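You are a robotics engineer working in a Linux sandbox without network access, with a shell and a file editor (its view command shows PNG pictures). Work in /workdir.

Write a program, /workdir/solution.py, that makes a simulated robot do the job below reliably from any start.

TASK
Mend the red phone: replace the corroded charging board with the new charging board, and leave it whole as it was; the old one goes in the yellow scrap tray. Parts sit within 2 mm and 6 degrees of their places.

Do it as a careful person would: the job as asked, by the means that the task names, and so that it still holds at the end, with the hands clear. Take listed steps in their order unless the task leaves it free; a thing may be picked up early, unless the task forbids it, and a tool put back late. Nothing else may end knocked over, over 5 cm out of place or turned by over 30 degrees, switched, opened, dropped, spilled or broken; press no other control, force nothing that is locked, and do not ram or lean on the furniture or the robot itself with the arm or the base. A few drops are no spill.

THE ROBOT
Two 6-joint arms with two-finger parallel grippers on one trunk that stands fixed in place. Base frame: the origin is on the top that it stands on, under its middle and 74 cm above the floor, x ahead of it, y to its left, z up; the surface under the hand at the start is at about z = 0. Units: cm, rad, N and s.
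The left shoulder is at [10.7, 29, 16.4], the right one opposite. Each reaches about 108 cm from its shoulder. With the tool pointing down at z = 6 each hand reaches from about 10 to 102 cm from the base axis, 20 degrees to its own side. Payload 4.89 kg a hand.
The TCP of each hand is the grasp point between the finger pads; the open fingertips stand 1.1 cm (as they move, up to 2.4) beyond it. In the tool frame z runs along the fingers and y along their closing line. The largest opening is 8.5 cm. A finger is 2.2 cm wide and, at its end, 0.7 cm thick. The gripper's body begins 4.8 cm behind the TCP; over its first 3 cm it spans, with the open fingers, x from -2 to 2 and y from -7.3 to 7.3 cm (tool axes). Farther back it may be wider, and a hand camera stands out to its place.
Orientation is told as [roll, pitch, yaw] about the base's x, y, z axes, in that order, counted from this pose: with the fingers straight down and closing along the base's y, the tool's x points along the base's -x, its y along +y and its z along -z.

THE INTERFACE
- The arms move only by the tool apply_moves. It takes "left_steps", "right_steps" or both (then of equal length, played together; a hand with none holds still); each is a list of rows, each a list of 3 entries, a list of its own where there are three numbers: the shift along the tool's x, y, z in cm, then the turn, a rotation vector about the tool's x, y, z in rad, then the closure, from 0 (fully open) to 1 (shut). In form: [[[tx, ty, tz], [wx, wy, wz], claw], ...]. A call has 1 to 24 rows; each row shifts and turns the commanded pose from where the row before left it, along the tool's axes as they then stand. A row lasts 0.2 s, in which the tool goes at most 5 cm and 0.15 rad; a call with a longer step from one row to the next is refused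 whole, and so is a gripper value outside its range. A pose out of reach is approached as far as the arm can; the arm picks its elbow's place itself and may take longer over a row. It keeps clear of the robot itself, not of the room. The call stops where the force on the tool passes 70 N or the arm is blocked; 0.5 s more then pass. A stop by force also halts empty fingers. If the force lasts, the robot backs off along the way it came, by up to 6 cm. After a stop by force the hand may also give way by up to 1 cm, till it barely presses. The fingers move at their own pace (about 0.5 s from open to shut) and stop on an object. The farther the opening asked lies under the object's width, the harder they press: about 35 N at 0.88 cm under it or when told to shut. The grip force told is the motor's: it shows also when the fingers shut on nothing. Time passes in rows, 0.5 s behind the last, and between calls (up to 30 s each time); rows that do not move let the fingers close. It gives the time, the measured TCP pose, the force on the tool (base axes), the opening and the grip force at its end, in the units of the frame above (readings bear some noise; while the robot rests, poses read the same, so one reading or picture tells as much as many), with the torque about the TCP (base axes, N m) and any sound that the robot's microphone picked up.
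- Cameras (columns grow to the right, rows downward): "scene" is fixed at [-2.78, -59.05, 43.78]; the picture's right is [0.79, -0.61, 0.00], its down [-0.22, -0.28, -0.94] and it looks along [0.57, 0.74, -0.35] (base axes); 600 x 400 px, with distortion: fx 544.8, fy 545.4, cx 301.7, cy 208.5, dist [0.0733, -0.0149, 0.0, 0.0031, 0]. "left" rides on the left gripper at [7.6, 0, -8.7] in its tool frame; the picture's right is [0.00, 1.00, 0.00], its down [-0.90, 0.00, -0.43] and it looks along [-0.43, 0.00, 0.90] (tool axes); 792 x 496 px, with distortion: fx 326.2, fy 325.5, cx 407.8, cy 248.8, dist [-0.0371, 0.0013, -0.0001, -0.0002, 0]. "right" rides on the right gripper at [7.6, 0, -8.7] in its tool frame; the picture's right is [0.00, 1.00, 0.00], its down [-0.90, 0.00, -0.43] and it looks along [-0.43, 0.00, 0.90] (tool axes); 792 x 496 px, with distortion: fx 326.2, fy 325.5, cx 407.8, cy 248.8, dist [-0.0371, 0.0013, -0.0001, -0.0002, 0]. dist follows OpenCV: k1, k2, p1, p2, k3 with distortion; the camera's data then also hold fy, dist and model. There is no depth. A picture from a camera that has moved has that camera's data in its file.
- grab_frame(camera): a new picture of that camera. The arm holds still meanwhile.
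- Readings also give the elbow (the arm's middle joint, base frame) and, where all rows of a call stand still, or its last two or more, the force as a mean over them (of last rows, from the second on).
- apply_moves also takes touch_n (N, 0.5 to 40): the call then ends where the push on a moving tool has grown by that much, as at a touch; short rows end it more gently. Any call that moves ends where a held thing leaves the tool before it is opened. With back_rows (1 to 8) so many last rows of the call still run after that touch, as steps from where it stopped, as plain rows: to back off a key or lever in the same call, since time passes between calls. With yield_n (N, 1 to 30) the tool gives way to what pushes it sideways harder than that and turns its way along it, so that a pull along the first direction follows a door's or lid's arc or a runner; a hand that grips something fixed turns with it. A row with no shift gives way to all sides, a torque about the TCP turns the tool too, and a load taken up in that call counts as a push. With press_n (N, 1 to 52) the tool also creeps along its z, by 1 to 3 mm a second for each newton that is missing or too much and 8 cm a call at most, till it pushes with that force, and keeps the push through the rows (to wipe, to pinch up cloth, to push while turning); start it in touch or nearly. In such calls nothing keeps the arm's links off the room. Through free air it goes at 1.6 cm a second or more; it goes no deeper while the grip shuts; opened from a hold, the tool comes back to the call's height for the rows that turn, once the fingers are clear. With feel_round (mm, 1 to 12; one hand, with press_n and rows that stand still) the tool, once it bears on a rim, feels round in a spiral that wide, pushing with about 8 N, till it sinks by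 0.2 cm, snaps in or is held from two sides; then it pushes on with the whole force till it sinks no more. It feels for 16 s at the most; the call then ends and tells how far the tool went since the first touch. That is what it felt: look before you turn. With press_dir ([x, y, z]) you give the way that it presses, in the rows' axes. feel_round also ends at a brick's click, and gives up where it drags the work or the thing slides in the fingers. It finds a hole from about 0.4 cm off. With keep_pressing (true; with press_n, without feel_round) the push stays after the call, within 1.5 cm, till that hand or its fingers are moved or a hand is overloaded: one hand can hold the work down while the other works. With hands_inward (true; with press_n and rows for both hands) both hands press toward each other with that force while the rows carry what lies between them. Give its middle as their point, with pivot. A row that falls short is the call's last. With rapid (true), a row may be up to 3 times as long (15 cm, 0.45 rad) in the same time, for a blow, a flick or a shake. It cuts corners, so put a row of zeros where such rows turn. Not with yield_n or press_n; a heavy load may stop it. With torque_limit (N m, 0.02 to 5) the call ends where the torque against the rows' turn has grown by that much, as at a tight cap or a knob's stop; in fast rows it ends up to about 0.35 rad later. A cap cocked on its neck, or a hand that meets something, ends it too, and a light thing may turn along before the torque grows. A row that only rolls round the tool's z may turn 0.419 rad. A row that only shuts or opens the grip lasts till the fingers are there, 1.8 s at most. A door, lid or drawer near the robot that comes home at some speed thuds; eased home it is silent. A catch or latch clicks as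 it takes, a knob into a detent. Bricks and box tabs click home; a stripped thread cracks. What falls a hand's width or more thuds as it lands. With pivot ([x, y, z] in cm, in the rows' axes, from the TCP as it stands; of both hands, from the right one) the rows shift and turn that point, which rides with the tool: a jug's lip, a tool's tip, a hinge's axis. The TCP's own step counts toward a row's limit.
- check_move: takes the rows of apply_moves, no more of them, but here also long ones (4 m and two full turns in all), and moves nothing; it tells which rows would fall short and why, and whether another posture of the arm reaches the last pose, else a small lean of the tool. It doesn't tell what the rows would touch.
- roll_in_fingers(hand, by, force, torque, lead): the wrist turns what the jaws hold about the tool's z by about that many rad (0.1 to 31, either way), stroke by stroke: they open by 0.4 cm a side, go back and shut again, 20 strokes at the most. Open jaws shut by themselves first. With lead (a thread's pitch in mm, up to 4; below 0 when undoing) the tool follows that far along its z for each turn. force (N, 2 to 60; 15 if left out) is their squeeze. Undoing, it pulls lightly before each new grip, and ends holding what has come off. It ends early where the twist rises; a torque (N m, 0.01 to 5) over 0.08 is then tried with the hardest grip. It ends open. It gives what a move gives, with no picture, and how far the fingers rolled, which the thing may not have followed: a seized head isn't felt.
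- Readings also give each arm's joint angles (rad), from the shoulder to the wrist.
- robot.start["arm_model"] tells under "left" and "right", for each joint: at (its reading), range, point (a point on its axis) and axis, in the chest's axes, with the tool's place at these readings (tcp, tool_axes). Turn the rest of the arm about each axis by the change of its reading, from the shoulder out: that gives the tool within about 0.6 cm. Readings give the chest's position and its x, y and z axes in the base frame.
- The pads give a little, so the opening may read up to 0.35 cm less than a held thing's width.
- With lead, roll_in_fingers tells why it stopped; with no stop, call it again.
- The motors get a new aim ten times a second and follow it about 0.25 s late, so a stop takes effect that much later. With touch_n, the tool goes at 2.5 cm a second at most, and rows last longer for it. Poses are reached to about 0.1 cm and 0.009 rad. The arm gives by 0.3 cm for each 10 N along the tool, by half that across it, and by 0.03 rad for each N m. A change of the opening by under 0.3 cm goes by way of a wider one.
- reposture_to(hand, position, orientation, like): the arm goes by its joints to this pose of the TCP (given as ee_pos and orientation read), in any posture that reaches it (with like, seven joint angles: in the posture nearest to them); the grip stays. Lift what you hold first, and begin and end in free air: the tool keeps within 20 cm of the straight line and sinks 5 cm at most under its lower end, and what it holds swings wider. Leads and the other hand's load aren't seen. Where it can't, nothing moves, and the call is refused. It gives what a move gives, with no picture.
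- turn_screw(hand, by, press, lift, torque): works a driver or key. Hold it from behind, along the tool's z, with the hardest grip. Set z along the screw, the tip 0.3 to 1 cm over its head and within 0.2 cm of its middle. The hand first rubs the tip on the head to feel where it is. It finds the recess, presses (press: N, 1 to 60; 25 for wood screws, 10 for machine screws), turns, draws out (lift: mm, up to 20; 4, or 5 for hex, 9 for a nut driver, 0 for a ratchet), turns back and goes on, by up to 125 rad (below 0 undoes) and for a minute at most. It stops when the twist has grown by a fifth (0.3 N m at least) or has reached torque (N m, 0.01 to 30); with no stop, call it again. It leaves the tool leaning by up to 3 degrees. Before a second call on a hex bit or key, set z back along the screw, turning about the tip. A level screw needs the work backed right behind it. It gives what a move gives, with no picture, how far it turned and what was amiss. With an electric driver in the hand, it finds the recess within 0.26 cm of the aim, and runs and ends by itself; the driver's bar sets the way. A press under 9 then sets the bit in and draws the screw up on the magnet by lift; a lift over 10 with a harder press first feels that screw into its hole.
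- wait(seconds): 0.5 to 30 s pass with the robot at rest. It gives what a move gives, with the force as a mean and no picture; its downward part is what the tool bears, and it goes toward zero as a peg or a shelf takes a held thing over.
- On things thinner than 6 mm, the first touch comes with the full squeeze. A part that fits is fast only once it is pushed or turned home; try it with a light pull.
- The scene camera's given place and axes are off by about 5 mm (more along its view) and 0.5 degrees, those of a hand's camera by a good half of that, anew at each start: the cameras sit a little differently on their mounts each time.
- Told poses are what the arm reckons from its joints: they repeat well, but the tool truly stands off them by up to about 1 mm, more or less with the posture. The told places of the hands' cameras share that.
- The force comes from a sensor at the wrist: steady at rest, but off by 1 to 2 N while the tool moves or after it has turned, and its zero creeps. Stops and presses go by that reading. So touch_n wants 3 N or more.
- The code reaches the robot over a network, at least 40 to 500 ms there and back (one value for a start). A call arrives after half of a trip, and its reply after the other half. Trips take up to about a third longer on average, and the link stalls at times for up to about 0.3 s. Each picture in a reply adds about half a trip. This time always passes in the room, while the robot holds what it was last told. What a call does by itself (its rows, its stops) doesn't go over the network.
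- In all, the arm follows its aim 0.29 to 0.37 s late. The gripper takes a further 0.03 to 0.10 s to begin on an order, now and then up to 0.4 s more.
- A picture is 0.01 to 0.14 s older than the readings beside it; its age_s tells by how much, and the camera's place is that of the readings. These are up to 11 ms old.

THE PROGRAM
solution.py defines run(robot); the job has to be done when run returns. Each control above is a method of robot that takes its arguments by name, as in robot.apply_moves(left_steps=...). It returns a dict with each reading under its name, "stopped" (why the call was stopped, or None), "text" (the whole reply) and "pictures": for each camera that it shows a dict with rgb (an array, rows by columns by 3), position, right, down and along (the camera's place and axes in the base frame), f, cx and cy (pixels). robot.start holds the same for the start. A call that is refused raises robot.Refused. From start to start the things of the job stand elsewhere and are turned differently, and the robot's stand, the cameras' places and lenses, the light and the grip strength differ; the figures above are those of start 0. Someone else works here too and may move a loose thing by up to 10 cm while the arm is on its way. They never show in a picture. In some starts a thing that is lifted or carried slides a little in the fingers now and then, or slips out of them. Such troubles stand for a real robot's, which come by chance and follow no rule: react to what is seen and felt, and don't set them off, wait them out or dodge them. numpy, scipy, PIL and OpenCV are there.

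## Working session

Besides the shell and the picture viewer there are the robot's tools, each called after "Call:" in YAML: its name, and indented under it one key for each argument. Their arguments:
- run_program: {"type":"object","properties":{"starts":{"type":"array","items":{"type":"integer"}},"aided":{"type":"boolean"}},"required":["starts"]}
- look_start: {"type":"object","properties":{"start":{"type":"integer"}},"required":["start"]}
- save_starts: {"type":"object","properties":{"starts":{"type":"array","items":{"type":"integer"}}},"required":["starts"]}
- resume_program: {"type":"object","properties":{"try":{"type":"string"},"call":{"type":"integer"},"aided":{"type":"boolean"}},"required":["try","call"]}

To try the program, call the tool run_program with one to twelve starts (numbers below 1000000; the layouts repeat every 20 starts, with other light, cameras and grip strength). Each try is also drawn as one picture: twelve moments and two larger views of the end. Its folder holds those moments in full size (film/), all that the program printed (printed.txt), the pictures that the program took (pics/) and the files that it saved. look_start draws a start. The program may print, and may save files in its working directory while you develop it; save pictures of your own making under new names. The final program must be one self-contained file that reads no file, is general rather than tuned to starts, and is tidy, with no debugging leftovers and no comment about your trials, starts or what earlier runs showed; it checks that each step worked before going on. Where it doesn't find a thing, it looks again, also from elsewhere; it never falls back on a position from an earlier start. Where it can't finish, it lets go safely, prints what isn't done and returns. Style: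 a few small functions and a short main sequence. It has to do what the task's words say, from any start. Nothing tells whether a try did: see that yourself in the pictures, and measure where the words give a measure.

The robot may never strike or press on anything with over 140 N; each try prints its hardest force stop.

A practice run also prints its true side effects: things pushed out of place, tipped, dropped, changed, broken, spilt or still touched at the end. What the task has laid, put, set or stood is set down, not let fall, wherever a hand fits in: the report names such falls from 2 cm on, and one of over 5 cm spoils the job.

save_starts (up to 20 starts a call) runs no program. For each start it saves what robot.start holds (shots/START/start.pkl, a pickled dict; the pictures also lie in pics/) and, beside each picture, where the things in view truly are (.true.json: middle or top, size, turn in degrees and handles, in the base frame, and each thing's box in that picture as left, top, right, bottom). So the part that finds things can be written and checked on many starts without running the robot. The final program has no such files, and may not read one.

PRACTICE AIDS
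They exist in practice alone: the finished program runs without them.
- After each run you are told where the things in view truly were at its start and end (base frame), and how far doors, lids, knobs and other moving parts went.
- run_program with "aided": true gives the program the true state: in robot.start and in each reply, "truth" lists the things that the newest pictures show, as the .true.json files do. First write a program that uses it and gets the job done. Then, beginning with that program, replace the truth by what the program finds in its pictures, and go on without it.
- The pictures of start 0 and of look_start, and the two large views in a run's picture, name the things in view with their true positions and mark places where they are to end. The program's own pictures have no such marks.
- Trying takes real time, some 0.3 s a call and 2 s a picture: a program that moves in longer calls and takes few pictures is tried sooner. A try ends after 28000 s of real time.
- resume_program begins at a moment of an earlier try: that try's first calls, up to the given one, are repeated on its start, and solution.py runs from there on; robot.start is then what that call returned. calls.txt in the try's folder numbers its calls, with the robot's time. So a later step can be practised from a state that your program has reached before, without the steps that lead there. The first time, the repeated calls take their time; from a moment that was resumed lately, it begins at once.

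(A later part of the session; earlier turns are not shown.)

View /workdir/dev/o.png

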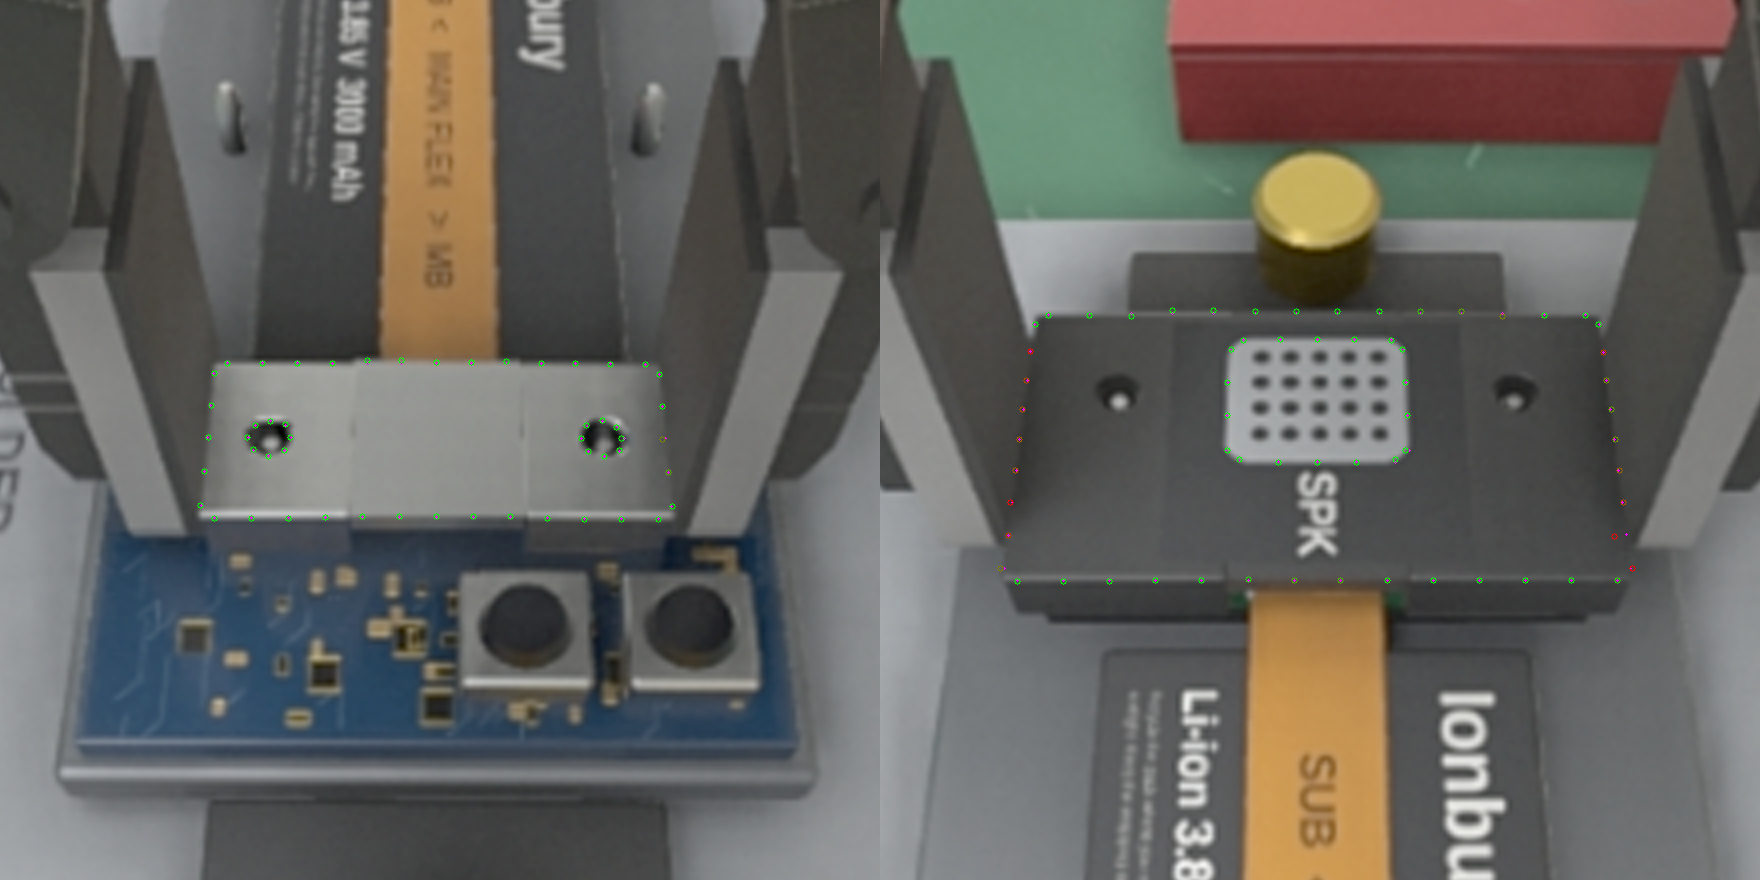

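```bash
cd /workdir; cat dev/main.py dev/dbg.py > solution.py
```

```text
(no output)
```

Call:
run_program:
  starts: [1,2]
  aided: true

```text
start 1: the program ran to its end; ended at 821 s after 698 calls; force stops 0; side effects: none; picture: runs/011_start1/film.png
truly, at the start (base frame, cm): new charging board middle [22.8, -14.5, 1.7], turned -90.0 degrees; red back shell middle [33.8, 8.5, 3.9], turned -90.0 degrees; fix scrap top [35.2, -13.8, 1.2], turned -175.0 degrees; phone repair leaflet middle [59.6, 9.2, 13.3], turned -91.0 degrees; yellow scrap tray middle [35.2, -13.8, 1.9], turned -175.0 degrees; clamped phone middle [33.8, 8.5, 2.3], turned -90.0 degrees; green repair board middle [31.8, 8.5, 0.8], turned -90.0 degrees
truly, at the end (base frame, cm): red back shell middle [33.7, 8.5, 3.9], turned -90.0 degrees; corroded charging board middle [35.2, -13.8, 1.4], turned -85.0 degrees; fix scrap top [35.2, -13.8, 1.2], turned -175.0 degrees; clamped phone middle [33.7, 8.5, 2.3], turned -90.0 degrees; green repair board middle [31.8, 8.5, 0.8], turned -90.0 degrees; phone repair leaflet middle [59.6, 9.2, 13.3], turned -91.0 degrees; yellow scrap tray middle [35.2, -13.8, 1.9], turned -175.0 degrees
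, [0.67], 'hand', array([-0.051, -0.531, -2.593,  0.005, -0.002,  0.001])) ('TRUE', [33.8, 8.5, 5.8], -90.0, 0, [4.3, 7.3]) 0.6s
  #681 797.0 put_in/lower_into_seat/settle/go n=1 [33.83, 9.16, 8.41] [0.002, 0.007, 1.565] F [-0.1, 0.1, 0.0] gap 2.0 29.6  
  #682 797.9 put_in/lower_into_seat/settle n=1 [33.84, 9.17, 8.42] [0.001, 0.005, 1.566] F [0.4, 0.0, -0.2] gap 2.0 30.3  
  #683 798.9 put_in/lower_into_seat/settle n=1 [33.83, 9.08, 8.31] [-0.007, 0.007, 1.574] F [0.5, -0.1, -0.5] gap 2.0 29.7  
  #684 799.8 put_in/lower_into_seat/settle n=1 [33.82, 9.06, 8.38] [0.0, -0.003, 1.574] F [-0.3, 0.3, 0.1] gap 2.0 29.9  
  #685 800.8 put_in/lower_into_seat/settle n=1 [33.81, 9.06, 8.36] [0.002, 0.007, 1.566] F [0.3, 0.6, 0.1] gap 2.0 29.7  
  #686 801.7 put_in/lower_into_seat/settle n=1 [33.95, 9.13, 8.3] [0.002, 0.005, 1.566] F [-0.2, 0.5, -0.2] gap 2.0 29.2  
  #687 805.8 put_in/lower_into_seat/feel_down n=17 [33.77, 9.14, 6.87] [0.002, 0.007, 1.574] F [0.4, -0.7, 2.1] gap 2.0 29.6  row 17 (right hand): the force on the tool changed by as much as
  #688 807.3 put_in/lower_into_seat/press n=4 [33.77, 9.16, 6.82] [0.002, 0.011, 1.575] F [-2.2, -1.4, 12.4] gap 2.0 30.2  
  #689 808.9 put_in/release/fingers n=1 [33.77, 9.15, 6.82] [0.002, 0.011, 1.575] F [0.5, 0.2, -0.7] gap 2.68 0.1  
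  #690 810.0 put_in/release/rise/go n=2 [33.74, 9.11, 7.83] [0.002, 0.002, 1.574] F [0.0, -0.2, -0.2] gap 2.68 0.0  
  #691 810.9 put_in/press_home/go n=1 [33.79, 8.93, 9.94] [0.0, 0.0, 1.565] F [0.3, -0.1, -0.6] gap 0.0 26.4  
  #692 812.0 put_in/press_home/go n=2 [33.82, 9.03, 8.51] [0.0, 0.0, 1.573] F [0.1, -0.2, -0.1] gap 0.0 26.8  
  #693 814.5 put_in/press_home/feel_down n=9 [33.81, 8.95, 7.81] [0.0, 0.0, 1.573] F [0.1, 0.5, 0.6] gap 0.0 23.1 snap row 9 (right hand): the force on the tool changed by as much as 
  #694 816.0 put_in/press_home/press n=4 [33.81, 8.95, 7.81] [0.0, 0.0, 1.573] F [-2.5, -2.4, 12.2] gap 0.0 23.1  
  #695 816.9 put_in/press_home/rise/go n=1 [33.81, 8.95, 7.81] [0.0, 0.0, 1.573] F [0.2, 0.6, 0.4] gap 0.0 23.0  
  #696 818.4 put_in/is_seated/go n=1 [33.79, 8.94, 8.99] [-0.009, -0.007, 1.573] F [0.6, 0.1, -0.3] gap 8.51 0.1  
 FIT v116 back shell put_in/is_seated (array([33.728,  8.586,  4.136,  0.001,  0.002,  0.   ]), [0.79], 'hand', array([-0.116, -0.473, -4.84 , -0.004,  0.008, -0.002])) ('TRUE', [33.7, 8.5, 3.9], -90.0, 0, [2.5, 5.4]) 0.1s
  #698 820.5  n=5 [33.83, 8.98, 24.96] [-0.009, -0.007, 1.573] F [0.0, 0.0, -0.5] gap 8.51 0.1  
END t 820.5

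start 2: the program ran to its end; ended at 651 s after 394 calls; force stops 0; side effects: none; picture: runs/011_start2/film.png
truly, at the start (base frame, cm): new charging board middle [27.8, -4.5, 1.7], turned -90.0 degrees; red back shell middle [38.8, 18.5, 3.9], turned -90.0 degrees; fix scrap top [43.8, -11.5, 1.2], turned -90.0 degrees; yellow scrap tray middle [43.8, -11.5, 1.9], turned -90.0 degrees; phone repair leaflet middle [64.0, 18.5, 13.3], turned -90.0 degrees
truly, at the end (base frame, cm): red back shell middle [38.9, 18.4, 3.9], turned -90.0 degrees; corroded charging board middle [43.9, -11.6, 1.4], turned 180.0 degrees; fix scrap top [43.8, -11.5, 1.2], turned -90.0 degrees; clamped phone middle [38.9, 18.4, 2.3], turned -90.0 degrees; green repair board middle [36.8, 18.5, 0.8], turned -90.0 degrees; phone repair leaflet middle [64.0, 18.5, 13.3], turned -90.0 degrees; yellow scrap tray middle [43.8, -11.5, 1.9], turned -90.0 degrees
een_at (array([38.937, 18.44 ,  4.116,  0.001, -0.001, -0.   ]), [0.75], 'hand', array([-0.129, -0.377, -2.489,  0.005, -0.007, -0.004])) ('TRUE', [38.9, 18.4, 3.9], -90.0, 0, [2.5, 5.4]) 0.1s
  #378 623.8 put_in/pick/fingers n=3 [38.9, 18.82, 6.63] [0.007, 0.0, 1.574] F [-3.3, 0.2, -0.1] gap 1.99 39.7  
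  #379 625.8 put_in/pick/rise/go n=5 [39.02, 18.82, 8.65] [0.007, 0.0, 1.574] F [0.2, 0.0, -0.8] gap 1.99 40.0 pop 
  #380 627.1 put_in/carry/go n=1 [38.73, 18.84, 8.68] [0.007, 0.0, 1.574] F [0.4, 0.9, -0.5] gap 1.99 39.0  
 FIT v82 back shell put_in/measure_hold (array([38.783, 18.415,  6.135,  0.003, -0.007, -0.   ]), [0.72], 'hand', array([-0.04 , -0.384, -2.529,  0.007, -0.013, -0.003])) ('TRUE', [38.7, 18.4, 6.0], -90.0, 0, [4.5, 7.4]) 0.4s
  #382 629.4 put_in/lower_into_seat/settle/go n=1 [38.96, 18.92, 8.26] [0.007, 0.0, 1.583] F [0.6, 0.6, -0.5] gap 1.99 39.3  
  #383 630.6 put_in/lower_into_seat/settle n=1 [38.86, 18.94, 8.23] [0.007, 0.009, 1.583] F [0.7, 0.0, 0.3] gap 1.99 39.6  
  #384 631.9 put_in/lower_into_seat/settle n=1 [38.95, 18.86, 8.23] [0.007, 0.009, 1.574] F [0.5, 0.0, -0.4] gap 1.99 39.3  
  #385 633.1 put_in/lower_into_seat/settle n=1 [38.92, 18.87, 8.22] [0.015, 0.009, 1.574] F [0.8, 0.5, -0.5] gap 1.99 40.0  
  #386 634.4 put_in/lower_into_seat/settle n=1 [38.92, 18.85, 8.2] [0.016, 0.0, 1.583] F [0.3, 0.0, -0.3] gap 1.99 39.3  
  #387 635.6 put_in/lower_into_seat/settle n=1 [38.89, 18.99, 8.25] [0.011, 0.005, 1.578] F [0.0, 0.7, -0.6] gap 1.99 39.6  
  #388 640.1 put_in/lower_into_seat/feel_down n=18 [38.93, 18.84, 6.63] [0.007, 0.0, 1.574] F [1.8, -2.2, -0.9] gap 1.99 39.7 snap row 18 (right hand): the force on the tool changed by as much as
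  #389 642.0 put_in/lower_into_seat/press n=4 [38.93, 18.85, 6.63] [0.007, 0.002, 1.574] F [1.1, -7.5, 11.4] gap 1.99 39.3  
  #390 644.2 put_in/release/fingers n=1 [38.93, 18.85, 6.63] [0.007, 0.0, 1.574] F [0.4, 0.0, -0.6] gap 2.76 0.0  
  #391 645.7 put_in/release/rise/go n=2 [38.82, 18.9, 7.84] [0.007, 0.0, 1.574] F [0.7, -0.1, -0.6] gap 2.76 0.1  
  #392 647.6 put_in/is_seated/go n=1 [38.84, 18.92, 8.85] [-0.002, 0.007, 1.575] F [0.0, -0.1, -0.1] gap 8.5 0.1  
 FIT v83 back shell put_in/is_seated (array([38.951, 18.432,  4.101,  0.002, -0.006,  0.003]), [0.85], 'hand', array([ 0.014, -0.418, -4.749,  0.013, -0.003, -0.   ])) ('TRUE', [38.9, 18.4, 3.9], -90.0, 0, [2.5, 5.4]) 0.2s
  #394 650.5  n=5 [38.9, 18.92, 24.98] [-0.002, 0.007, 1.575] F [1.1, 0.3, -0.7] gap 8.5 0.0  
END t 650.5
```

```bash
ls /workdir/runs
```

```text
002_start1
003_start0
004_start0
005_start0
006_start0
007_start0
008_start0
009_start0
010_start0
011_start1
011_start2
```

```bash
cd /workdir; for s in 1 2; do echo "#### $s"; grep -vE "^  #" runs/011_start$s/printed.txt | sed -E "s/array\(//g; s/\]\)/]/g; s/ +/ /g" | cut -c1-230 | grep -vE "FIT.*pick/seen_at.*\[0\.[6-9]" ; done
```

```text
#### 1
== find_phone back shell t=4.4
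 FIT v1 back shell find_phone/locate ([33.89 , 8.531, 3.856, 0.004, -0.002, -0.003], [0.84], 'hand', [ -3.601, -6.992, -12.246, 0.006, -0.001, 1.568]) ('TRUE', [33.8, 8.5, 3.9], -90.0, 0, [2.5, 5.4] 0.3s
 FIT v3 back shell find_phone/locate ([33.876, 8.538, 3.838, 0.005, -0.002, -0.003], [0.77, 0.82], 'hand', [-0.044, -6.601, -9.632, 0.004, -0.013, 1.568]) ('TRUE', [33.8, 8.5, 3.9], -90.0, 0, [2.5, 5.4] 0.5s
MOUNT [-0.082 0.039 -0.323 -0.002 0.004 -0. ] phone [33.792 8.556 4.153 0. 0. -0.002]
== take_out back shell t=21.0
== take_out coil t=47.0
== take_out connector cover t=73.9
== take_out speaker t=97.0
== take_out flex strip t=123.5
== scrap corroded board t=144.1
 FIT v23 scrap tray scrap/locate ([ 35.16 , -13.75 , 2.866, 0.002, -0.009, 0.092], [0.85], 'hand', [ 1.547, -5.321, -12.877, 0.005, -0.009, 0.09 ]) ('TRUE', [35.2, -13.8, 1.9], -175.0, 0, [0.8, 3.0] 0.2s
 FIT v25 scrap tray scrap/locate ([ 35.2 , -13.725, 2.881, -0.004, 0. , 0.091], [0.81, 0.85], 'hand', [ 0.026, -6.784, -9.553, 0.005, -0.001, 0.089]) ('TRUE', [35.2, -13.8, 1.9], -175.0, 0, [0.8, 3.0] 0.3s
== put_in new board t=175.0
 FIT v28 new board put_in/pick/locate None ('TRUE', [22.8, -14.5, 1.7], -90.0, 0, [1.5, 1.9] 0.3s
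 FIT v29 new board put_in/pick/locate None ('TRUE', [22.8, -14.5, 1.7], -90.0, 0, [1.5, 1.9] 0.1s
 FIT v30 new board put_in/pick/locate ([ 22.834, -14.622, 2.097, -0.002, -0. , -0.004], [0.62], 'hand', [ -9.235, 17.418, -27.884, -0.004, -0.004, -0.096]) ('TRUE', [22.8, -14.5, 1.7], -90.0, 0, [1.5, 1.9] 0.3s
 FIT v32 new board put_in/pick/locate ([ 22.808, -14.422, 1.877, 0.005, -0.002, -0.001], [0.79, 0.8], 'hand', [-0.029, -6.837, -7.634, 0.003, -0.003, -0.091]) ('TRUE', [22.8, -14.5, 1.7], -90.0, 0, [1.5, 1.9] 0.6s
 FIT v35 new board put_in/measure_hold ([33.666, 14.745, 4.792, 0.017, 0.002, -0.01 ], [0.7], 'hand', [-0.019, -0.072, -1.738, 0.018, -0.004, -0.001]) ('TRUE', [33.6, 14.7, 4.6], -90.0, 0, [4.4, 4.8] 0.4s
 FIT v36 new board put_in/is_seated ([33.734, 14.73 , 3.19 , 0.014, 0.001, -0.008], [0.82], 'hand', [ 0.007, 0.009, -4.174, 0.018, -0.003, 0.006]) ('TRUE', [33.7, 14.7, 3.0], -90.0, 0, [2.8, 3.2] 0.2s
== put_in flex strip t=227.3
 FIT v39 flex strip put_in/measure_hold ([33.671, 8.846, 5.27 , 0.005, 0.001, -0.008], [0.89], 'hand', [-0.033, -5.008, -2.061, 0.008, -0. , -0.004]) ('TRUE', [33.7, 8.8, 4.9], -90.0, 0, [4.5, 5.3] 0.4s
 FIT v40 flex strip put_in/is_seated ([33.632, 8.891, 3.628, 0.005, 0. , -0.006], [0.93], 'hand', [-0.03 , -4.912, -4.251, 0.005, -0.001, 0. ]) ('TRUE', [33.6, 8.8, 3.3], -90.0, 0, [2.9, 3.7] 0.1s
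== put_in speaker t=259.2
 FIT v43 speaker put_in/measure_hold ([33.728, 14.722, 5.096, 0.004, 0.004, -0.008], [0.58], 'hand', [-0.017, -0.015, -1.456, 0.006, 0.001, 0.006]) ('TRUE', [33.7, 14.6, 4.8], -91.0, 0, [4.5, 5.2] 0.4s
 FIT v44 speaker put_in/is_seated ([33.673, 14.673, 3.855, 0.011, -0. , -0.011], [0.83], 'hand', [ 0.031, -0.104, -3.985, 0.015, 0.005, 0.002]) ('TRUE', [33.7, 14.6, 3.6], -91.0, 0, [3.2, 3.9] 0.1s
== put_in connector cover t=290.5
 FIT v47 connector cover put_in/measure_hold ([33.877, 3.966, 5.047, 0.028, 0.003, -0.004], [0.81], 'hand', [-0.023, -0.182, -1.707, 0.03 , -0. , 0. ]) ('TRUE', [33.9, 3.8, 4.9], -90.0, 0, [4.5, 5.2] 0.4s
 FIT v48 connector cover put_in/lower_into_seat/measure_hold ([33.867, 3.913, 5.178, -0.011, 0.006, 0.005], [0.86], 'hand', [-0.023, -0.192, -1.691, 0.019, -0.001, 0. ]) ('TRUE', [33.8, 3.8, 5.0], -90.0, 2, [4.6, 5.3] 0.5s
 FIT v49 connector cover put_in/lower_into_seat/measure_hold ([33.859, 4.008, 5.151, 0.016, -0.002, -0.003], [0.74], 'hand', [-0.021, -0.196, -1.688, 0.031, -0.001, -0. ]) ('TRUE', [33.8, 3.9, 4.9], -90.0, 1, [4.6, 5.3] 0.5s
 FIT v50 connector cover put_in/lower_into_seat/measure_hold ([33.808, 3.921, 5.112, 0.001, -0.002, -0.002], [0.84], 'hand', [-0.022, -0.186, -1.702, 0.035, -0.001, -0. ]) ('TRUE', [33.8, 3.8, 4.9], -90.0, 2, [4.5, 5.3] 0.4s
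 FIT v51 connector cover put_in/lower_into_seat/measure_hold ([33.887, 3.93 , 5.157, 0.004, -0.002, -0.003], [0.82], 'hand', [-0.02 , -0.185, -1.707, 0.038, -0.001, -0.001]) ('TRUE', [33.9, 3.8, 5.0], -90.0, 2, [4.6, 5.3] 0.4s
 FIT v52 connector cover put_in/lower_into_seat/measure_hold ([33.796, 3.95 , 5.162, -0.023, -0.001, -0.001], [0.82], 'hand', [-0.022, -0.198, -1.684, 0.019, -0.001, 0. ]) ('TRUE', [33.8, 3.8, 5.0], -90.0, 2, [4.6, 5.4] 0.3s
 FIT v53 connector cover put_in/lower_into_seat/measure_hold ([33.858, 4.088, 5.131, 0.011, 0.003, -0.002], [0.76], 'hand', [-0.022, -0.2 , -1.683, 0.029, -0. , -0. ]) ('TRUE', [33.8, 3.9, 4.9], -90.0, 1, [4.6, 5.3] 0.4s
 FIT v54 connector cover put_in/lower_into_seat/measure_hold ([33.843, 3.825, 5.103, 0.006, 0.004, -0.003], [0.85], 'hand', [-0.02 , -0.199, -1.686, 0.033, -0. , -0.001]) ('TRUE', [33.8, 3.7, 4.9], -90.0, 1, [4.5, 5.2] 0.4s
connector cover: it does not go into its seat
 FIT v55 connector cover put_in/measure_hold ([33.841, 3.943, 5.138, 0.002, -0.003, -0.003], [0.82], 'hand', [-0.019, -0.175, -1.72 , 0.039, -0.001, -0.001]) ('TRUE', [33.8, 3.8, 5.0], -90.0, 2, [4.6, 5.3] 0.3s
 FIT v56 connector cover put_in/lower_into_seat/measure_hold ([33.849, 3.928, 5.163, -0. , 0.004, 0.004], [0.86], 'hand', [-0.019, -0.187, -1.703, 0.037, -0.001, -0.001]) ('TRUE', [33.8, 3.8, 5.0], -90.0, 2, [4.6, 5.3] 0.4s
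 FIT v57 connector cover put_in/lower_into_seat/measure_hold ([33.837, 4.04 , 5.071, -0.001, 0.003, 0.005], [0.71], 'hand', [-0.021, -0.184, -1.705, 0.036, -0. , -0.001]) ('TRUE', [33.8, 3.9, 4.9], -90.0, 2, [4.5, 5.2] 0.5s
 FIT v58 connector cover put_in/lower_into_seat/measure_hold ([33.821, 3.848, 5.079, -0.002, -0.003, 0.004], [0.87], 'hand', [-0.023, -0.179, -1.713, 0.037, -0.001, -0.001]) ('TRUE', [33.8, 3.7, 4.9], -90.0, 2, [4.5, 5.3] 0.4s
 FIT v59 connector cover put_in/lower_into_seat/measure_hold ([33.902, 3.908, 5.161, 0.003, 0.005, -0.006], [0.84], 'hand', [-0.02 , -0.18 , -1.713, 0.039, -0. , -0.001]) ('TRUE', [33.9, 3.7, 5.0], -90.0, 2, [4.6, 5.3] 0.4s
 FIT v60 connector cover put_in/is_seated ([33.604, 3.898, 3.912, 0.012, 0. , -0.003], [0.91], 'hand', [-0.272, -0.313, -3.944, 0.017, -0.002, 0.001]) ('TRUE', [33.6, 3.8, 3.6], -90.0, 0, [3.2, 3.9] 0.2s
connector cover: it does not lie flat in its seat
 FIT v61 connector cover put_in/pick/locate ([33.584, 3.898, 3.923, 0.017, -0.011, -0.01 ], [0.92], 'hand', [ -0.012, -3.005, -11.934, 0.019, -0.009, -0.006]) ('TRUE', [33.6, 3.8, 3.6], -90.0, 0, [3.2, 3.9] 0.2s
 FIT v63 connector cover put_in/pick/locate ([33.611, 3.902, 3.849, -0.021, -0.001, 3.138], [0.91, 0.71], 'hand', [ 0.045, -6.984, -5.427, -0.026, -0. , 3.14 ]) ('TRUE', [33.6, 3.8, 3.6], -90.0, 0, [3.2, 3.9] 0.4s
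 FIT v66 connector cover put_in/measure_hold ([33.782, 3.874, 5.109, 0.011, 0.001, -0.004], [0.69], 'hand', [-0.02 , -0.208, -1.649, 0.006, 0. , -0.001]) ('TRUE', [33.8, 3.7, 4.9], -90.0, 0, [4.5, 5.2] 0.4s
 FIT v67 connector cover put_in/lower_into_seat/measure_hold ([33.831, 3.925, 5.122, 0.005, -0.003, 0.002], [0.75], 'hand', [-0.019, -0.201, -1.66 , 0.01 , 0.001, -0.001]) ('TRUE', [33.8, 3.8, 4.9], -90.0, 1, [4.5, 5.2] 0.5s
 FIT v68 connector cover put_in/lower_into_seat/measure_hold ([33.865, 4.036, 5.207, -0.005, 0.007, 0.003], [0.72], 'hand', [-0.022, -0.204, -1.656, 0.01 , 0.001, -0.001]) ('TRUE', [33.8, 3.9, 5.0], -90.0, 1, [4.6, 5.3] 0.4s
 FIT v69 connector cover put_in/lower_into_seat/measure_hold ([33.855, 3.891, 5.119, -0.006, -0.002, 0.003], [0.73], 'hand', [-0.02 , -0.21 , -1.648, 0.01 , 0.001, -0.001]) ('TRUE', [33.8, 3.7, 4.9], -90.0, 1, [4.5, 5.2] 0.4s
 FIT v70 connector cover put_in/lower_into_seat/measure_hold ([33.958, 3.924, 5.101, -0.005, -0.001, 0.003], [0.69], 'hand', [-0.021, -0.196, -1.666, 0.011, 0.001, -0.001]) ('TRUE', [33.9, 3.8, 4.9], -90.0, 1, [4.5, 5.2] 0.5s
 FIT v71 connector cover put_in/lower_into_seat/measure_hold ([33.766, 3.905, 5.228, -0.004, 0.005, 0.004], [0.88], 'hand', [-0.019, -0.205, -1.655, 0.011, 0.001, -0.001]) ('TRUE', [33.8, 3.8, 5.0], -90.0, 1, [4.6, 5.3] 0.5s
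 FIT v72 connector cover put_in/lower_into_seat/measure_hold ([33.815, 4.131, 5.154, 0.001, 0.002, -0.002], [0.74], 'hand', [-0.02 , -0.213, -1.645, 0.01 , 0.002, -0. ]) ('TRUE', [33.8, 4.0, 4.9], -90.0, 1, [4.6, 5.3] 0.5s
 FIT v73 connector cover put_in/lower_into_seat/measure_hold ([33.884, 3.84 , 5.098, -0.005, 0.003, -0.003], [0.83], 'hand', [-0.02 , -0.196, -1.668, 0.011, 0.002, -0. ]) ('TRUE', [33.9, 3.7, 4.9], -90.0, 1, [4.5, 5.2] 0.5s
connector cover: it does not go into its seat
 FIT v74 connector cover put_in/measure_hold ([33.76 , 3.952, 5.063, 0.002, 0.003, -0.002], [0.69], 'hand', [-0.019, -0.203, -1.656, 0.01 , 0.002, -0. ]) ('TRUE', [33.8, 3.8, 4.9], -90.0, 1, [4.5, 5.2] 0.5s
 FIT v75 connector cover put_in/lower_into_seat/measure_hold ([33.843, 3.968, 5.195, -0.006, 0.003, 0.006], [0.78], 'hand', [-0.02 , -0.199, -1.663, 0.011, 0.002, -0. ]) ('TRUE', [33.8, 3.8, 5.0], -90.0, 1, [4.6, 5.3] 0.6s
 FIT v76 connector cover put_in/lower_into_seat/measure_hold ([33.869, 4.022, 5.155, -0.003, 0.001, -0.003], [0.71], 'hand', [-0.019, -0.197, -1.666, 0.011, 0.003, -0. ]) ('TRUE', [33.8, 3.9, 4.9], -90.0, 1, [4.6, 5.3] 0.4s
 FIT v77 connector cover put_in/lower_into_seat/measure_hold ([33.844, 3.893, 5.193, 0.003, 0.002, -0.003], [0.85], 'hand', [-0.02 , -0.207, -1.65 , 0.01 , 0.003, 0. ]) ('TRUE', [33.8, 3.8, 5.0], -90.0, 1, [4.6, 5.3] 0.4s
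 FIT v78 connector cover put_in/lower_into_seat/measure_hold ([33.961, 3.987, 5.144, -0.017, 0.002, -0.003], [0.71], 'hand', [-0.02 , -0.222, -1.629, -0.01 , 0.003, -0. ]) ('TRUE', [34.0, 3.9, 4.9], -90.0, 1, [4.5, 5.2] 0.3s
 FIT v79 connector cover put_in/lower_into_seat/measure_hold ([33.762, 4.007, 5.105, 0.015, -0. , -0.002], [0.71], 'hand', [-0.02 , -0.204, -1.654, 0.007, 0.002, -0. ]) ('TRUE', [33.7, 3.9, 4.9], -90.0, 0, [4.5, 5.2] 0.4s
 FIT v80 connector cover put_in/lower_into_seat/measure_hold ([33.858, 4.194, 5.097, 0.01 , 0.002, 0.007], [0.71], 'hand', [-0.02 , -0.196, -1.666, 0.011, 0.002, 0. ]) ('TRUE', [33.8, 4.1, 4.9], -90.0, 0, [4.5, 5.2] 0.5s
 FIT v81 connector cover put_in/lower_into_seat/measure_hold ([33.887, 3.849, 5.123, -0.001, 0.003, -0.004], [0.79], 'hand', [-0.018, -0.196, -1.668, 0.011, 0.003, 0.001]) ('TRUE', [33.9, 3.7, 4.9], -90.0, 1, [4.6, 5.3] 0.5s
connector cover: it does not go into its seat
 FIT v82 connector cover put_in/measure_hold ([33.795, 3.941, 5.198, -0. , 0.003, -0.004], [0.8], 'hand', [-0.018, -0.205, -1.655, 0.012, 0.003, 0. ]) ('TRUE', [33.8, 3.8, 5.0], -90.0, 1, [4.6, 5.3] 0.4s
 FIT v83 connector cover put_in/lower_into_seat/measure_hold ([33.806, 3.965, 5.107, -0.002, -0.003, 0.004], [0.76], 'hand', [-0.018, -0.201, -1.659, 0.011, 0.004, 0.001]) ('TRUE', [33.8, 3.8, 4.9], -90.0, 1, [4.5, 5.3] 0.5s
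 FIT v84 connector cover put_in/lower_into_seat/measure_hold ([33.834, 4.043, 5.177, -0.003, 0.005, -0.005], [0.75], 'hand', [-0.02 , -0.212, -1.644, 0.009, 0.004, 0.001]) ('TRUE', [33.8, 3.9, 4.9], -90.0, 1, [4.6, 5.3] 0.5s
 FIT v85 connector cover put_in/lower_into_seat/measure_hold ([33.823, 3.883, 5.115, 0.005, -0.001, 0.003], [0.76], 'hand', [-0.019, -0.204, -1.654, 0.01 , 0.004, 0.002]) ('TRUE', [33.8, 3.8, 4.9], -90.0, 1, [4.6, 5.3] 0.4s
 FIT v86 connector cover put_in/lower_into_seat/measure_hold ([33.948, 3.955, 5.156, -0.002, 0.009, -0.007], [0.75], 'hand', [-0.017, -0.201, -1.661, 0.009, 0.004, 0.001]) ('TRUE', [33.9, 3.8, 4.9], -90.0, 1, [4.6, 5.3] 0.3s
 FIT v87 connector cover put_in/is_seated ([33.637, 3.863, 3.903, 0.009, 0. , -0.006], [0.9], 'hand', [-0.186, -0.295, -3.951, 0.012, 0.002, -0.007]) ('TRUE', [33.6, 3.8, 3.6], -90.0, 0, [3.2, 3.9] 0.1s
connector cover: it does not lie flat in its seat
 FIT v88 connector cover put_in/pick/locate ([33.607, 3.875, 3.909, 0.035, -0.018, -0.006], [0.89], 'hand', [ 0.023, -2.938, -11.844, 0.038, -0.016, -0.007]) ('TRUE', [33.6, 3.8, 3.6], -90.0, 0, [3.2, 3.9] 0.2s
 FIT v90 connector cover put_in/pick/locate ([33.638, 3.922, 3.823, 0.022, -0.005, -0.01 ], [0.9, 0.71], 'hand', [ 0.034, -6.938, -5.388, 0.021, -0.002, -0.01 ]) ('TRUE', [33.6, 3.8, 3.6], -90.0, 0, [3.2, 3.9] 0.4s
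 FIT v93 connector cover put_in/measure_hold ([33.865, 3.932, 5.056, 0.019, 0.002, -0.007], [0.69], 'hand', [-0.022, -0.218, -1.664, 0.019, 0.003, -0.007]) ('TRUE', [33.8, 3.8, 4.8], -90.0, 0, [4.5, 5.2] 0.7s
 FIT v94 connector cover put_in/lower_into_seat/measure_hold ([33.822, 3.909, 5.091, 0.001, -0.002, 0.001], [0.78], 'hand', [-0.019, -0.229, -1.651, 0.021, 0.003, -0.007]) ('TRUE', [33.8, 3.8, 4.9], -90.0, 1, [4.5, 5.2] 0.5s
 FIT v95 connector cover put_in/lower_into_seat/measure_hold ([33.857, 4.049, 5.216, -0.014, -0.001, 0.001], [0.75], 'hand', [-0.022, -0.235, -1.641, 0.007, 0.003, -0.006]) ('TRUE', [33.8, 3.9, 5.0], -90.0, 1, [4.6, 5.3] 0.4s
 FIT v96 connector cover put_in/lower_into_seat/measure_hold ([33.838, 3.85 , 5.108, 0.007, -0.002, 0.002], [0.73], 'hand', [-0.022, -0.234, -1.644, 0.019, 0.004, -0.006]) ('TRUE', [33.8, 3.7, 4.9], -90.0, 1, [4.5, 5.2] 0.4s
 FIT v97 connector cover put_in/lower_into_seat/measure_hold ([33.937, 3.968, 5.134, -0.001, 0.001, 0. ], [0.75], 'hand', [-0.02 , -0.234, -1.643, 0.02 , 0.004, -0.006]) ('TRUE', [33.9, 3.8, 4.9], -90.0, 1, [4.6, 5.3] 0.4s
 FIT v98 connector cover put_in/is_seated ([33.68 , 3.879, 3.894, 0.006, -0.001, 0.004], [0.88], 'hand', [-0.189, -0.299, -3.977, 0.008, -0.003, 0.004]) ('TRUE', [33.7, 3.8, 3.6], -90.0, 0, [3.2, 3.9] 0.3s
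== put_in coil t=673.2
 FIT v101 coil put_in/measure_hold ([33.903, 8.979, 5.361, 0.005, -0.001, 0.003], [0.73], 'hand', [-0.019, -0.093, -1.199, 0.005, 0. , 0.003]) ('TRUE', [33.9, 8.9, 4.9], -90.0, 0, [4.4, 5.4] 0.6s
 FIT v102 coil put_in/lower_into_seat/measure_hold ([33.884, 9.112, 5.406, -0.002, -0.004, -0.004], [0.66], 'hand', [-0.019, -0.085, -1.206, 0.004, -0. , 0.004]) ('TRUE', [33.9, 9.0, 5.0], -90.0, 0, [4.5, 5.5] 0.5s
 FIT v103 coil put_in/lower_into_seat/measure_hold ([33.91 , 9.199, 5.43 , 0.003, -0.002, 0.003], [0.68], 'hand', [-0.02 , -0.086, -1.206, 0.007, -0.001, 0.004]) ('TRUE', [33.9, 9.1, 5.0], -90.0, 0, [4.5, 5.5] 0.4s
 FIT v104 coil put_in/lower_into_seat/measure_hold ([33.869, 9.002, 5.437, -0.001, -0.001, 0.004], [0.69], 'hand', [-0.019, -0.091, -1.197, 0.004, 0.001, 0.005]) ('TRUE', [33.9, 8.9, 5.0], -90.0, 0, [4.5, 5.5] 0.5s
 FIT v105 coil put_in/lower_into_seat/measure_hold ([33.987, 9.086, 5.433, -0.001, 0.001, 0.001], [0.66], 'hand', [-0.019, -0.089, -1.202, 0.004, 0.001, 0.003]) ('TRUE', [34.0, 9.0, 5.0], -90.0, 0, [4.5, 5.5] 0.5s
 FIT v106 coil put_in/lower_into_seat/measure_hold ([33.764, 9.048, 5.498, -0. , 0.001, 0. ], [0.67], 'hand', [-0.019, -0.098, -1.187, 0.004, 0. , 0.002]) ('TRUE', [33.7, 9.0, 5.0], -90.0, 0, [4.5, 5.5] 0.4s
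 FIT v107 coil put_in/lower_into_seat/measure_hold ([33.785, 9.252, 5.432, -0.001, 0.002, 0.003], [0.7], 'hand', [-0.022, -0.102, -1.183, 0.003, 0.002, 0.005]) ('TRUE', [33.8, 9.2, 4.9], -90.0, 0, [4.5, 5.4] 0.5s
 FIT v108 coil put_in/lower_into_seat/measure_hold ([33.878, 8.965, 5.488, 0.001, 0.002, 0.005], [0.67], 'hand', [-0.02 , -0.083, -1.209, 0.006, 0.001, 0.006]) ('TRUE', [33.9, 8.9, 5.0], -90.0, 0, [4.5, 5.5] 0.5s
coil: it does not go into its seat
 FIT v109 coil put_in/measure_hold ([33.816, 9.083, 5.49 , -0.002, 0.003, 0. ], [0.68], 'hand', [-0.022, -0.109, -1.173, 0.003, 0.002, 0.002]) ('TRUE', [33.8, 9.0, 5.0], -90.0, 0, [4.5, 5.5] 0.5s
 FIT v110 coil put_in/lower_into_seat/measure_hold ([33.9 , 9.181, 5.408, 0.001, 0.001, 0.002], [0.68], 'hand', [-0.017, -0.087, -1.2 , 0.006, 0.001, 0.004]) ('TRUE', [33.9, 9.1, 5.0], -90.0, 0, [4.5, 5.4] 0.5s
 FIT v111 coil put_in/lower_into_seat/measure_hold ([33.801, 9.14 , 5.448, -0.003, 0.002, -0.001], [0.69], 'hand', [-0.022, -0.103, -1.179, 0.004, 0.002, 0.003]) ('TRUE', [33.8, 9.1, 5.0], -90.0, 0, [4.5, 5.5] 0.5s
 FIT v112 coil put_in/is_seated ([33.728, 8.999, 3.774, 0.003, 0. , -0.002], [0.72], 'hand', [-0.13 , -0.082, -3.764, 0.008, -0.003, -0.006]) ('TRUE', [33.7, 8.9, 3.3], -90.0, 0, [2.8, 3.8] 0.3s
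== put_in back shell t=778.2
 FIT v115 back shell put_in/measure_hold ([33.82 , 8.588, 6.044, 0.006, 0.001, 0.005], [0.67], 'hand', [-0.051, -0.531, -2.593, 0.005, -0.002, 0.001]) ('TRUE', [33.8, 8.5, 5.8], -90.0, 0, [4.3, 7.3] 0.6s
 FIT v116 back shell put_in/is_seated ([33.728, 8.586, 4.136, 0.001, 0.002, 0. ], [0.79], 'hand', [-0.116, -0.473, -4.84 , -0.004, 0.008, -0.002]) ('TRUE', [33.7, 8.5, 3.9], -90.0, 0, [2.5, 5.4] 0.1s
END t 820.5
#### 2
== find_phone back shell t=4.7
 FIT v1 back shell find_phone/locate ([38.996, 18.406, 3.935, -0.005, 0.001, 0.001], [0.8], 'hand', [-13.432, -1.796, -12.195, -0.005, 0. , 1.572]) ('TRUE', [38.8, 18.5, 3.9], -90.0, 0, [2.5, 5.4] 0.4s
 FIT v3 back shell find_phone/locate ([39.06 , 18.46 , 3.968, 0.003, 0.001, 0.001], [0.84, 0.83], 'hand', [-0.083, -6.489, -9.522, 0.003, 0.001, 1.572]) ('TRUE', [38.8, 18.5, 3.9], -90.0, 0, [2.5, 5.4] 0.5s
MOUNT [-0.041 -0.182 -0.266 -0.004 0.004 0.001] phone [38.861 18.51 4.126 0. 0. 0.001]
== take_out back shell t=26.4
== take_out coil t=54.8
== take_out connector cover t=89.9
== take_out speaker t=119.7
== take_out flex strip t=154.9
== scrap corroded board t=183.9
 FIT v23 scrap tray scrap/locate ([45.346, -9.977, 3.182, -0.006, -0.024, -0.002], [0.65], 'hand', [ 6.343, -11.509, -12.82 , -0.001, -0.024, -0.008]) ('TRUE', [43.8, -11.5, 1.9], -90.0, 0, [0.8, 3.0] 0.2s
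 FIT v25 scrap tray scrap/locate ([ 43.904, -11.574, 2.905, -0.006, -0.022, 1.572], [0.77, 0.71], 'hand', [-1.629, -8.418, -9.534, -0.001, -0.029, 1.572]) ('TRUE', [43.8, -11.5, 1.9], -90.0, 0, [0.8, 3.0] 0.4s
== put_in new board t=220.4
 FIT v28 new board put_in/pick/locate None ('TRUE', [27.8, -4.5, 1.7], -90.0, 0, [1.5, 1.9] 0.2s
 FIT v29 new board put_in/pick/locate ([27.986, -4.511, 2.178, 0.01 , -0.037, 0.006], [0.56], 'hand', [ 2.85 , -11.211, -27.736, 0.011, -0.035, 1.572]) ('TRUE', [27.8, -4.5, 1.7], -90.0, 0, [1.5, 1.9] 0.2s
 FIT v31 new board put_in/pick/locate ([27.886, -4.503, 1.87 , -0.007, -0.012, 0.002], [0.76, 0.74], 'hand', [-0.047, -7.104, -7.82 , -0.005, -0.012, 1.567]) ('TRUE', [27.8, -4.5, 1.7], -90.0, 0, [1.5, 1.9] 0.5s
 FIT v34 new board put_in/measure_hold ([38.876, 24.701, 4.864, 0.024, -0. , 0.012], [0.72], 'hand', [-0.035, 0.056, -1.715, 0.025, 0. , 0.004]) ('TRUE', [38.8, 24.7, 4.7], -90.0, 0, [4.5, 4.9] 0.6s
 FIT v35 new board put_in/is_seated ([38.976, 24.672, 3.165, 0.009, -0. , 0.008], [0.82], 'hand', [-0.022, 0.119, -4.189, 0.015, 0.002, -0.004]) ('TRUE', [38.9, 24.7, 3.0], -90.0, 0, [2.8, 3.2] 0.1s
== put_in flex strip t=284.1
 FIT v38 flex strip put_in/measure_hold ([39.04 , 18.778, 5.204, -0.003, 0. , 0.002], [0.88], 'hand', [-0.036, -4.87 , -1.985, 0.001, -0.006, -0. ]) ('TRUE', [39.0, 18.8, 4.9], -90.0, 0, [4.5, 5.2] 0.5s
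 FIT v39 flex strip put_in/is_seated ([39.031, 18.852, 3.546, 0.009, 0.001, 0. ], [0.91], 'hand', [-0.117, -4.837, -4.361, 0.011, -0.002, -0.009]) ('TRUE', [38.9, 18.8, 3.3], -90.0, 0, [2.9, 3.6] 0.1s
== put_in speaker t=313.6
 FIT v42 speaker put_in/measure_hold ([39.054, 24.732, 5.038, -0. , 0.002, 0.011], [0.68], 'hand', [-0.036, 0.001, -1.441, 0.003, 0.01 , 0. ]) ('TRUE', [39.0, 24.6, 4.8], -89.0, 1, [4.5, 5.2] 0.4s
 FIT v43 speaker put_in/is_seated ([38.964, 24.604, 3.803, 0.009, -0.002, 0.011], [0.79], 'hand', [-0.036, 0.066, -3.889, 0.018, 0.001, 0.002]) ('TRUE', [38.9, 24.5, 3.6], -89.0, 0, [3.2, 3.9] 0.1s
== put_in connector cover t=349.4
 FIT v46 connector cover put_in/measure_hold ([38.91 , 13.876, 5.053, 0.025, -0.001, 0.007], [0.74], 'hand', [-0.039, -0.133, -1.676, 0.035, -0.001, 0.006]) ('TRUE', [38.9, 13.8, 4.9], -90.0, 0, [4.5, 5.2] 0.4s
 FIT v47 connector cover put_in/is_seated ([38.99 , 13.733, 3.876, 0.009, -0. , 0. ], [0.86], 'hand', [ 0.077, -0.212, -3.935, 0.016, 0.001, -0.001]) ('TRUE', [38.9, 13.8, 3.6], -90.0, 0, [3.2, 3.9] 0.1s
connector cover: it does not lie flat in its seat
 FIT v48 connector cover put_in/pick/locate ([39.008, 13.789, 3.82 , 0.04 , -0.008, -0.007], [0.9], 'hand', [ 0.061, -3.076, -12.151, 0.046, -0.007, -0.009]) ('TRUE', [38.9, 13.8, 3.6], -90.0, 0, [3.2, 3.9] 0.2s
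 FIT v50 connector cover put_in/pick/locate ([39.01 , 13.781, 3.768, 0.019, 0.001, 0.001], [0.88, 0.7], 'hand', [-0.01 , -7.005, -5.531, 0.022, -0.001, -0. ]) ('TRUE', [38.9, 13.8, 3.6], -90.0, 0, [3.2, 3.9] 0.4s
 FIT v53 connector cover put_in/measure_hold ([38.845, 13.938, 5.077, 0.032, -0.003, 0.004], [0.71], 'hand', [-0.038, -0.087, -1.637, 0.035, 0. , 0.003]) ('TRUE', [38.8, 13.8, 4.9], -90.0, 0, [4.6, 5.2] 0.4s
 FIT v54 connector cover put_in/is_seated ([38.954, 13.699, 3.873, 0.012, -0. , -0.001], [0.9], 'hand', [-0.021, -0.225, -4.007, 0.019, -0.004, -0.005]) ('TRUE', [38.9, 13.7, 3.6], -90.0, 0, [3.2, 3.9] 0.1s
== put_in coil t=439.0
 FIT v57 coil put_in/measure_hold ([38.866, 18.967, 5.516, -0. , -0.004, 0.002], [0.76], 'hand', [-0.028, 0.011, -1.064, 0.006, -0.004, -0.002]) ('TRUE', [38.8, 18.9, 5.1], -90.0, 0, [4.6, 5.5] 0.4s
 FIT v58 coil put_in/is_seated ([38.963, 18.836, 3.761, 0.005, -0. , 0.005], [0.72], 'hand', [-0. , -0.059, -3.73 , 0.007, -0.002, -0.004]) ('TRUE', [38.9, 18.8, 3.3], -90.0, 0, [2.8, 3.8] 0.2s
== put_in back shell t=478.6
 FIT v61 back shell put_in/measure_hold ([38.885, 18.474, 6.233, 0.002, -0.008, 0.005], [0.73], 'hand', [-0.054, -0.355, -2.573, 0.004, -0.005, 0.003]) ('TRUE', [38.8, 18.5, 6.1], -90.0, 0, [4.6, 7.5] 0.5s
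 FIT v62 back shell put_in/is_seated ([38.961, 18.414, 4.09 , 0. , -0.006, 0.002], [0.81], 'hand', [ 0.092, -0.494, -4.753, 0.01 , -0.004, 0.003]) ('TRUE', [38.9, 18.4, 3.9], -90.0, 0, [2.5, 5.4] 0.2s
back shell: it does not lie flat in its seat
 FIT v63 back shell put_in/pick/locate ([38.987, 18.41 , 4.106, 0.002, -0.001, 0.001], [0.81], 'hand', [ 0.078, -2.993, -11.835, 0.004, 0. , 0.002]) ('TRUE', [38.9, 18.4, 3.9], -90.0, 0, [2.5, 5.4] 0.2s
 FIT v65 back shell put_in/pick/locate ([38.97 , 18.396, 4.116, 0.003, -0.015, 0.001], [0.78, 0.81], 'hand', [-0.113, -6.792, -9.222, 0.005, -0.013, 0.002]) ('TRUE', [38.9, 18.4, 3.9], -90.0, 0, [2.5, 5.4] 0.4s
 FIT v68 back shell put_in/measure_hold ([38.833, 18.507, 6.171, 0.004, -0.007, 0.001], [0.73], 'hand', [-0.048, -0.363, -2.582, 0.009, -0.004, 0.002]) ('TRUE', [38.8, 18.5, 6.0], -90.0, 0, [4.6, 7.5] 0.4s
 FIT v69 back shell put_in/is_seated ([38.955, 18.411, 4.101, 0. , -0.004, 0.006], [0.85], 'hand', [ 0.066, -0.434, -4.707, 0.001, -0.001, 0.002]) ('TRUE', [38.9, 18.4, 3.9], -90.0, 0, [2.5, 5.4] 0.2s
back shell: it does not lie flat in its seat
 FIT v70 back shell put_in/pick/locate ([38.982, 18.412, 4.12 , 0.004, -0.006, 0.006], [0.82], 'hand', [ -0.009, -2.995, -11.81 , 0.012, -0.012, 0.002]) ('TRUE', [38.9, 18.4, 3.9], -90.0, 0, [2.5, 5.4] 0.2s
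 FIT v72 back shell put_in/pick/locate ([38.965, 18.412, 4.079, 0.004, -0.008, 0.004], [0.78, 0.8], 'hand', [-0.094, -6.772, -9.24 , 0.005, -0.005, 0.001]) ('TRUE', [38.9, 18.4, 3.9], -90.0, 0, [2.5, 5.4] 0.4s
 FIT v75 back shell put_in/measure_hold ([38.805, 18.533, 6.077, 0.004, -0.008, 0.006], [0.72], 'hand', [-0.053, -0.387, -2.55 , 0.005, -0.002, 0.003]) ('TRUE', [38.8, 18.5, 5.9], -90.0, 0, [4.5, 7.4] 0.3s
 FIT v76 back shell put_in/is_seated ([38.972, 18.434, 4.08 , -0.001, -0.005, -0.001], [0.86], 'hand', [ 0.002, -0.458, -4.785, 0.001, -0.009, -0.006]) ('TRUE', [38.9, 18.4, 3.9], -90.0, 0, [2.5, 5.4] 0.1s
back shell: it does not lie flat in its seat
 FIT v77 back shell put_in/pick/locate ([38.982, 18.432, 4.112, 0.004, -0.005, -0.001], [0.84], 'hand', [ 0.023, -2.996, -11.806, 0.016, -0. , -0.006]) ('TRUE', [38.9, 18.4, 3.9], -90.0, 0, [2.5, 5.4] 0.2s
 FIT v79 back shell put_in/pick/locate ([38.981, 18.424, 4.107, 0.001, -0.007, -0.002], [0.74, 0.83], 'hand', [-0.084, -6.754, -9.239, 0.006, -0.01 , -0.006]) ('TRUE', [38.9, 18.4, 3.9], -90.0, 0, [2.5, 5.4] 0.4s
 FIT v82 back shell put_in/measure_hold ([38.783, 18.415, 6.135, 0.003, -0.007, -0. ], [0.72], 'hand', [-0.04 , -0.384, -2.529, 0.007, -0.013, -0.003]) ('TRUE', [38.7, 18.4, 6.0], -90.0, 0, [4.5, 7.4] 0.4s
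 FIT v83 back shell put_in/is_seated ([38.951, 18.432, 4.101, 0.002, -0.006, 0.003], [0.85], 'hand', [ 0.014, -0.418, -4.749, 0.013, -0.003, -0. ]) ('TRUE', [38.9, 18.4, 3.9], -90.0, 0, [2.5, 5.4] 0.2s
END t 650.5
```

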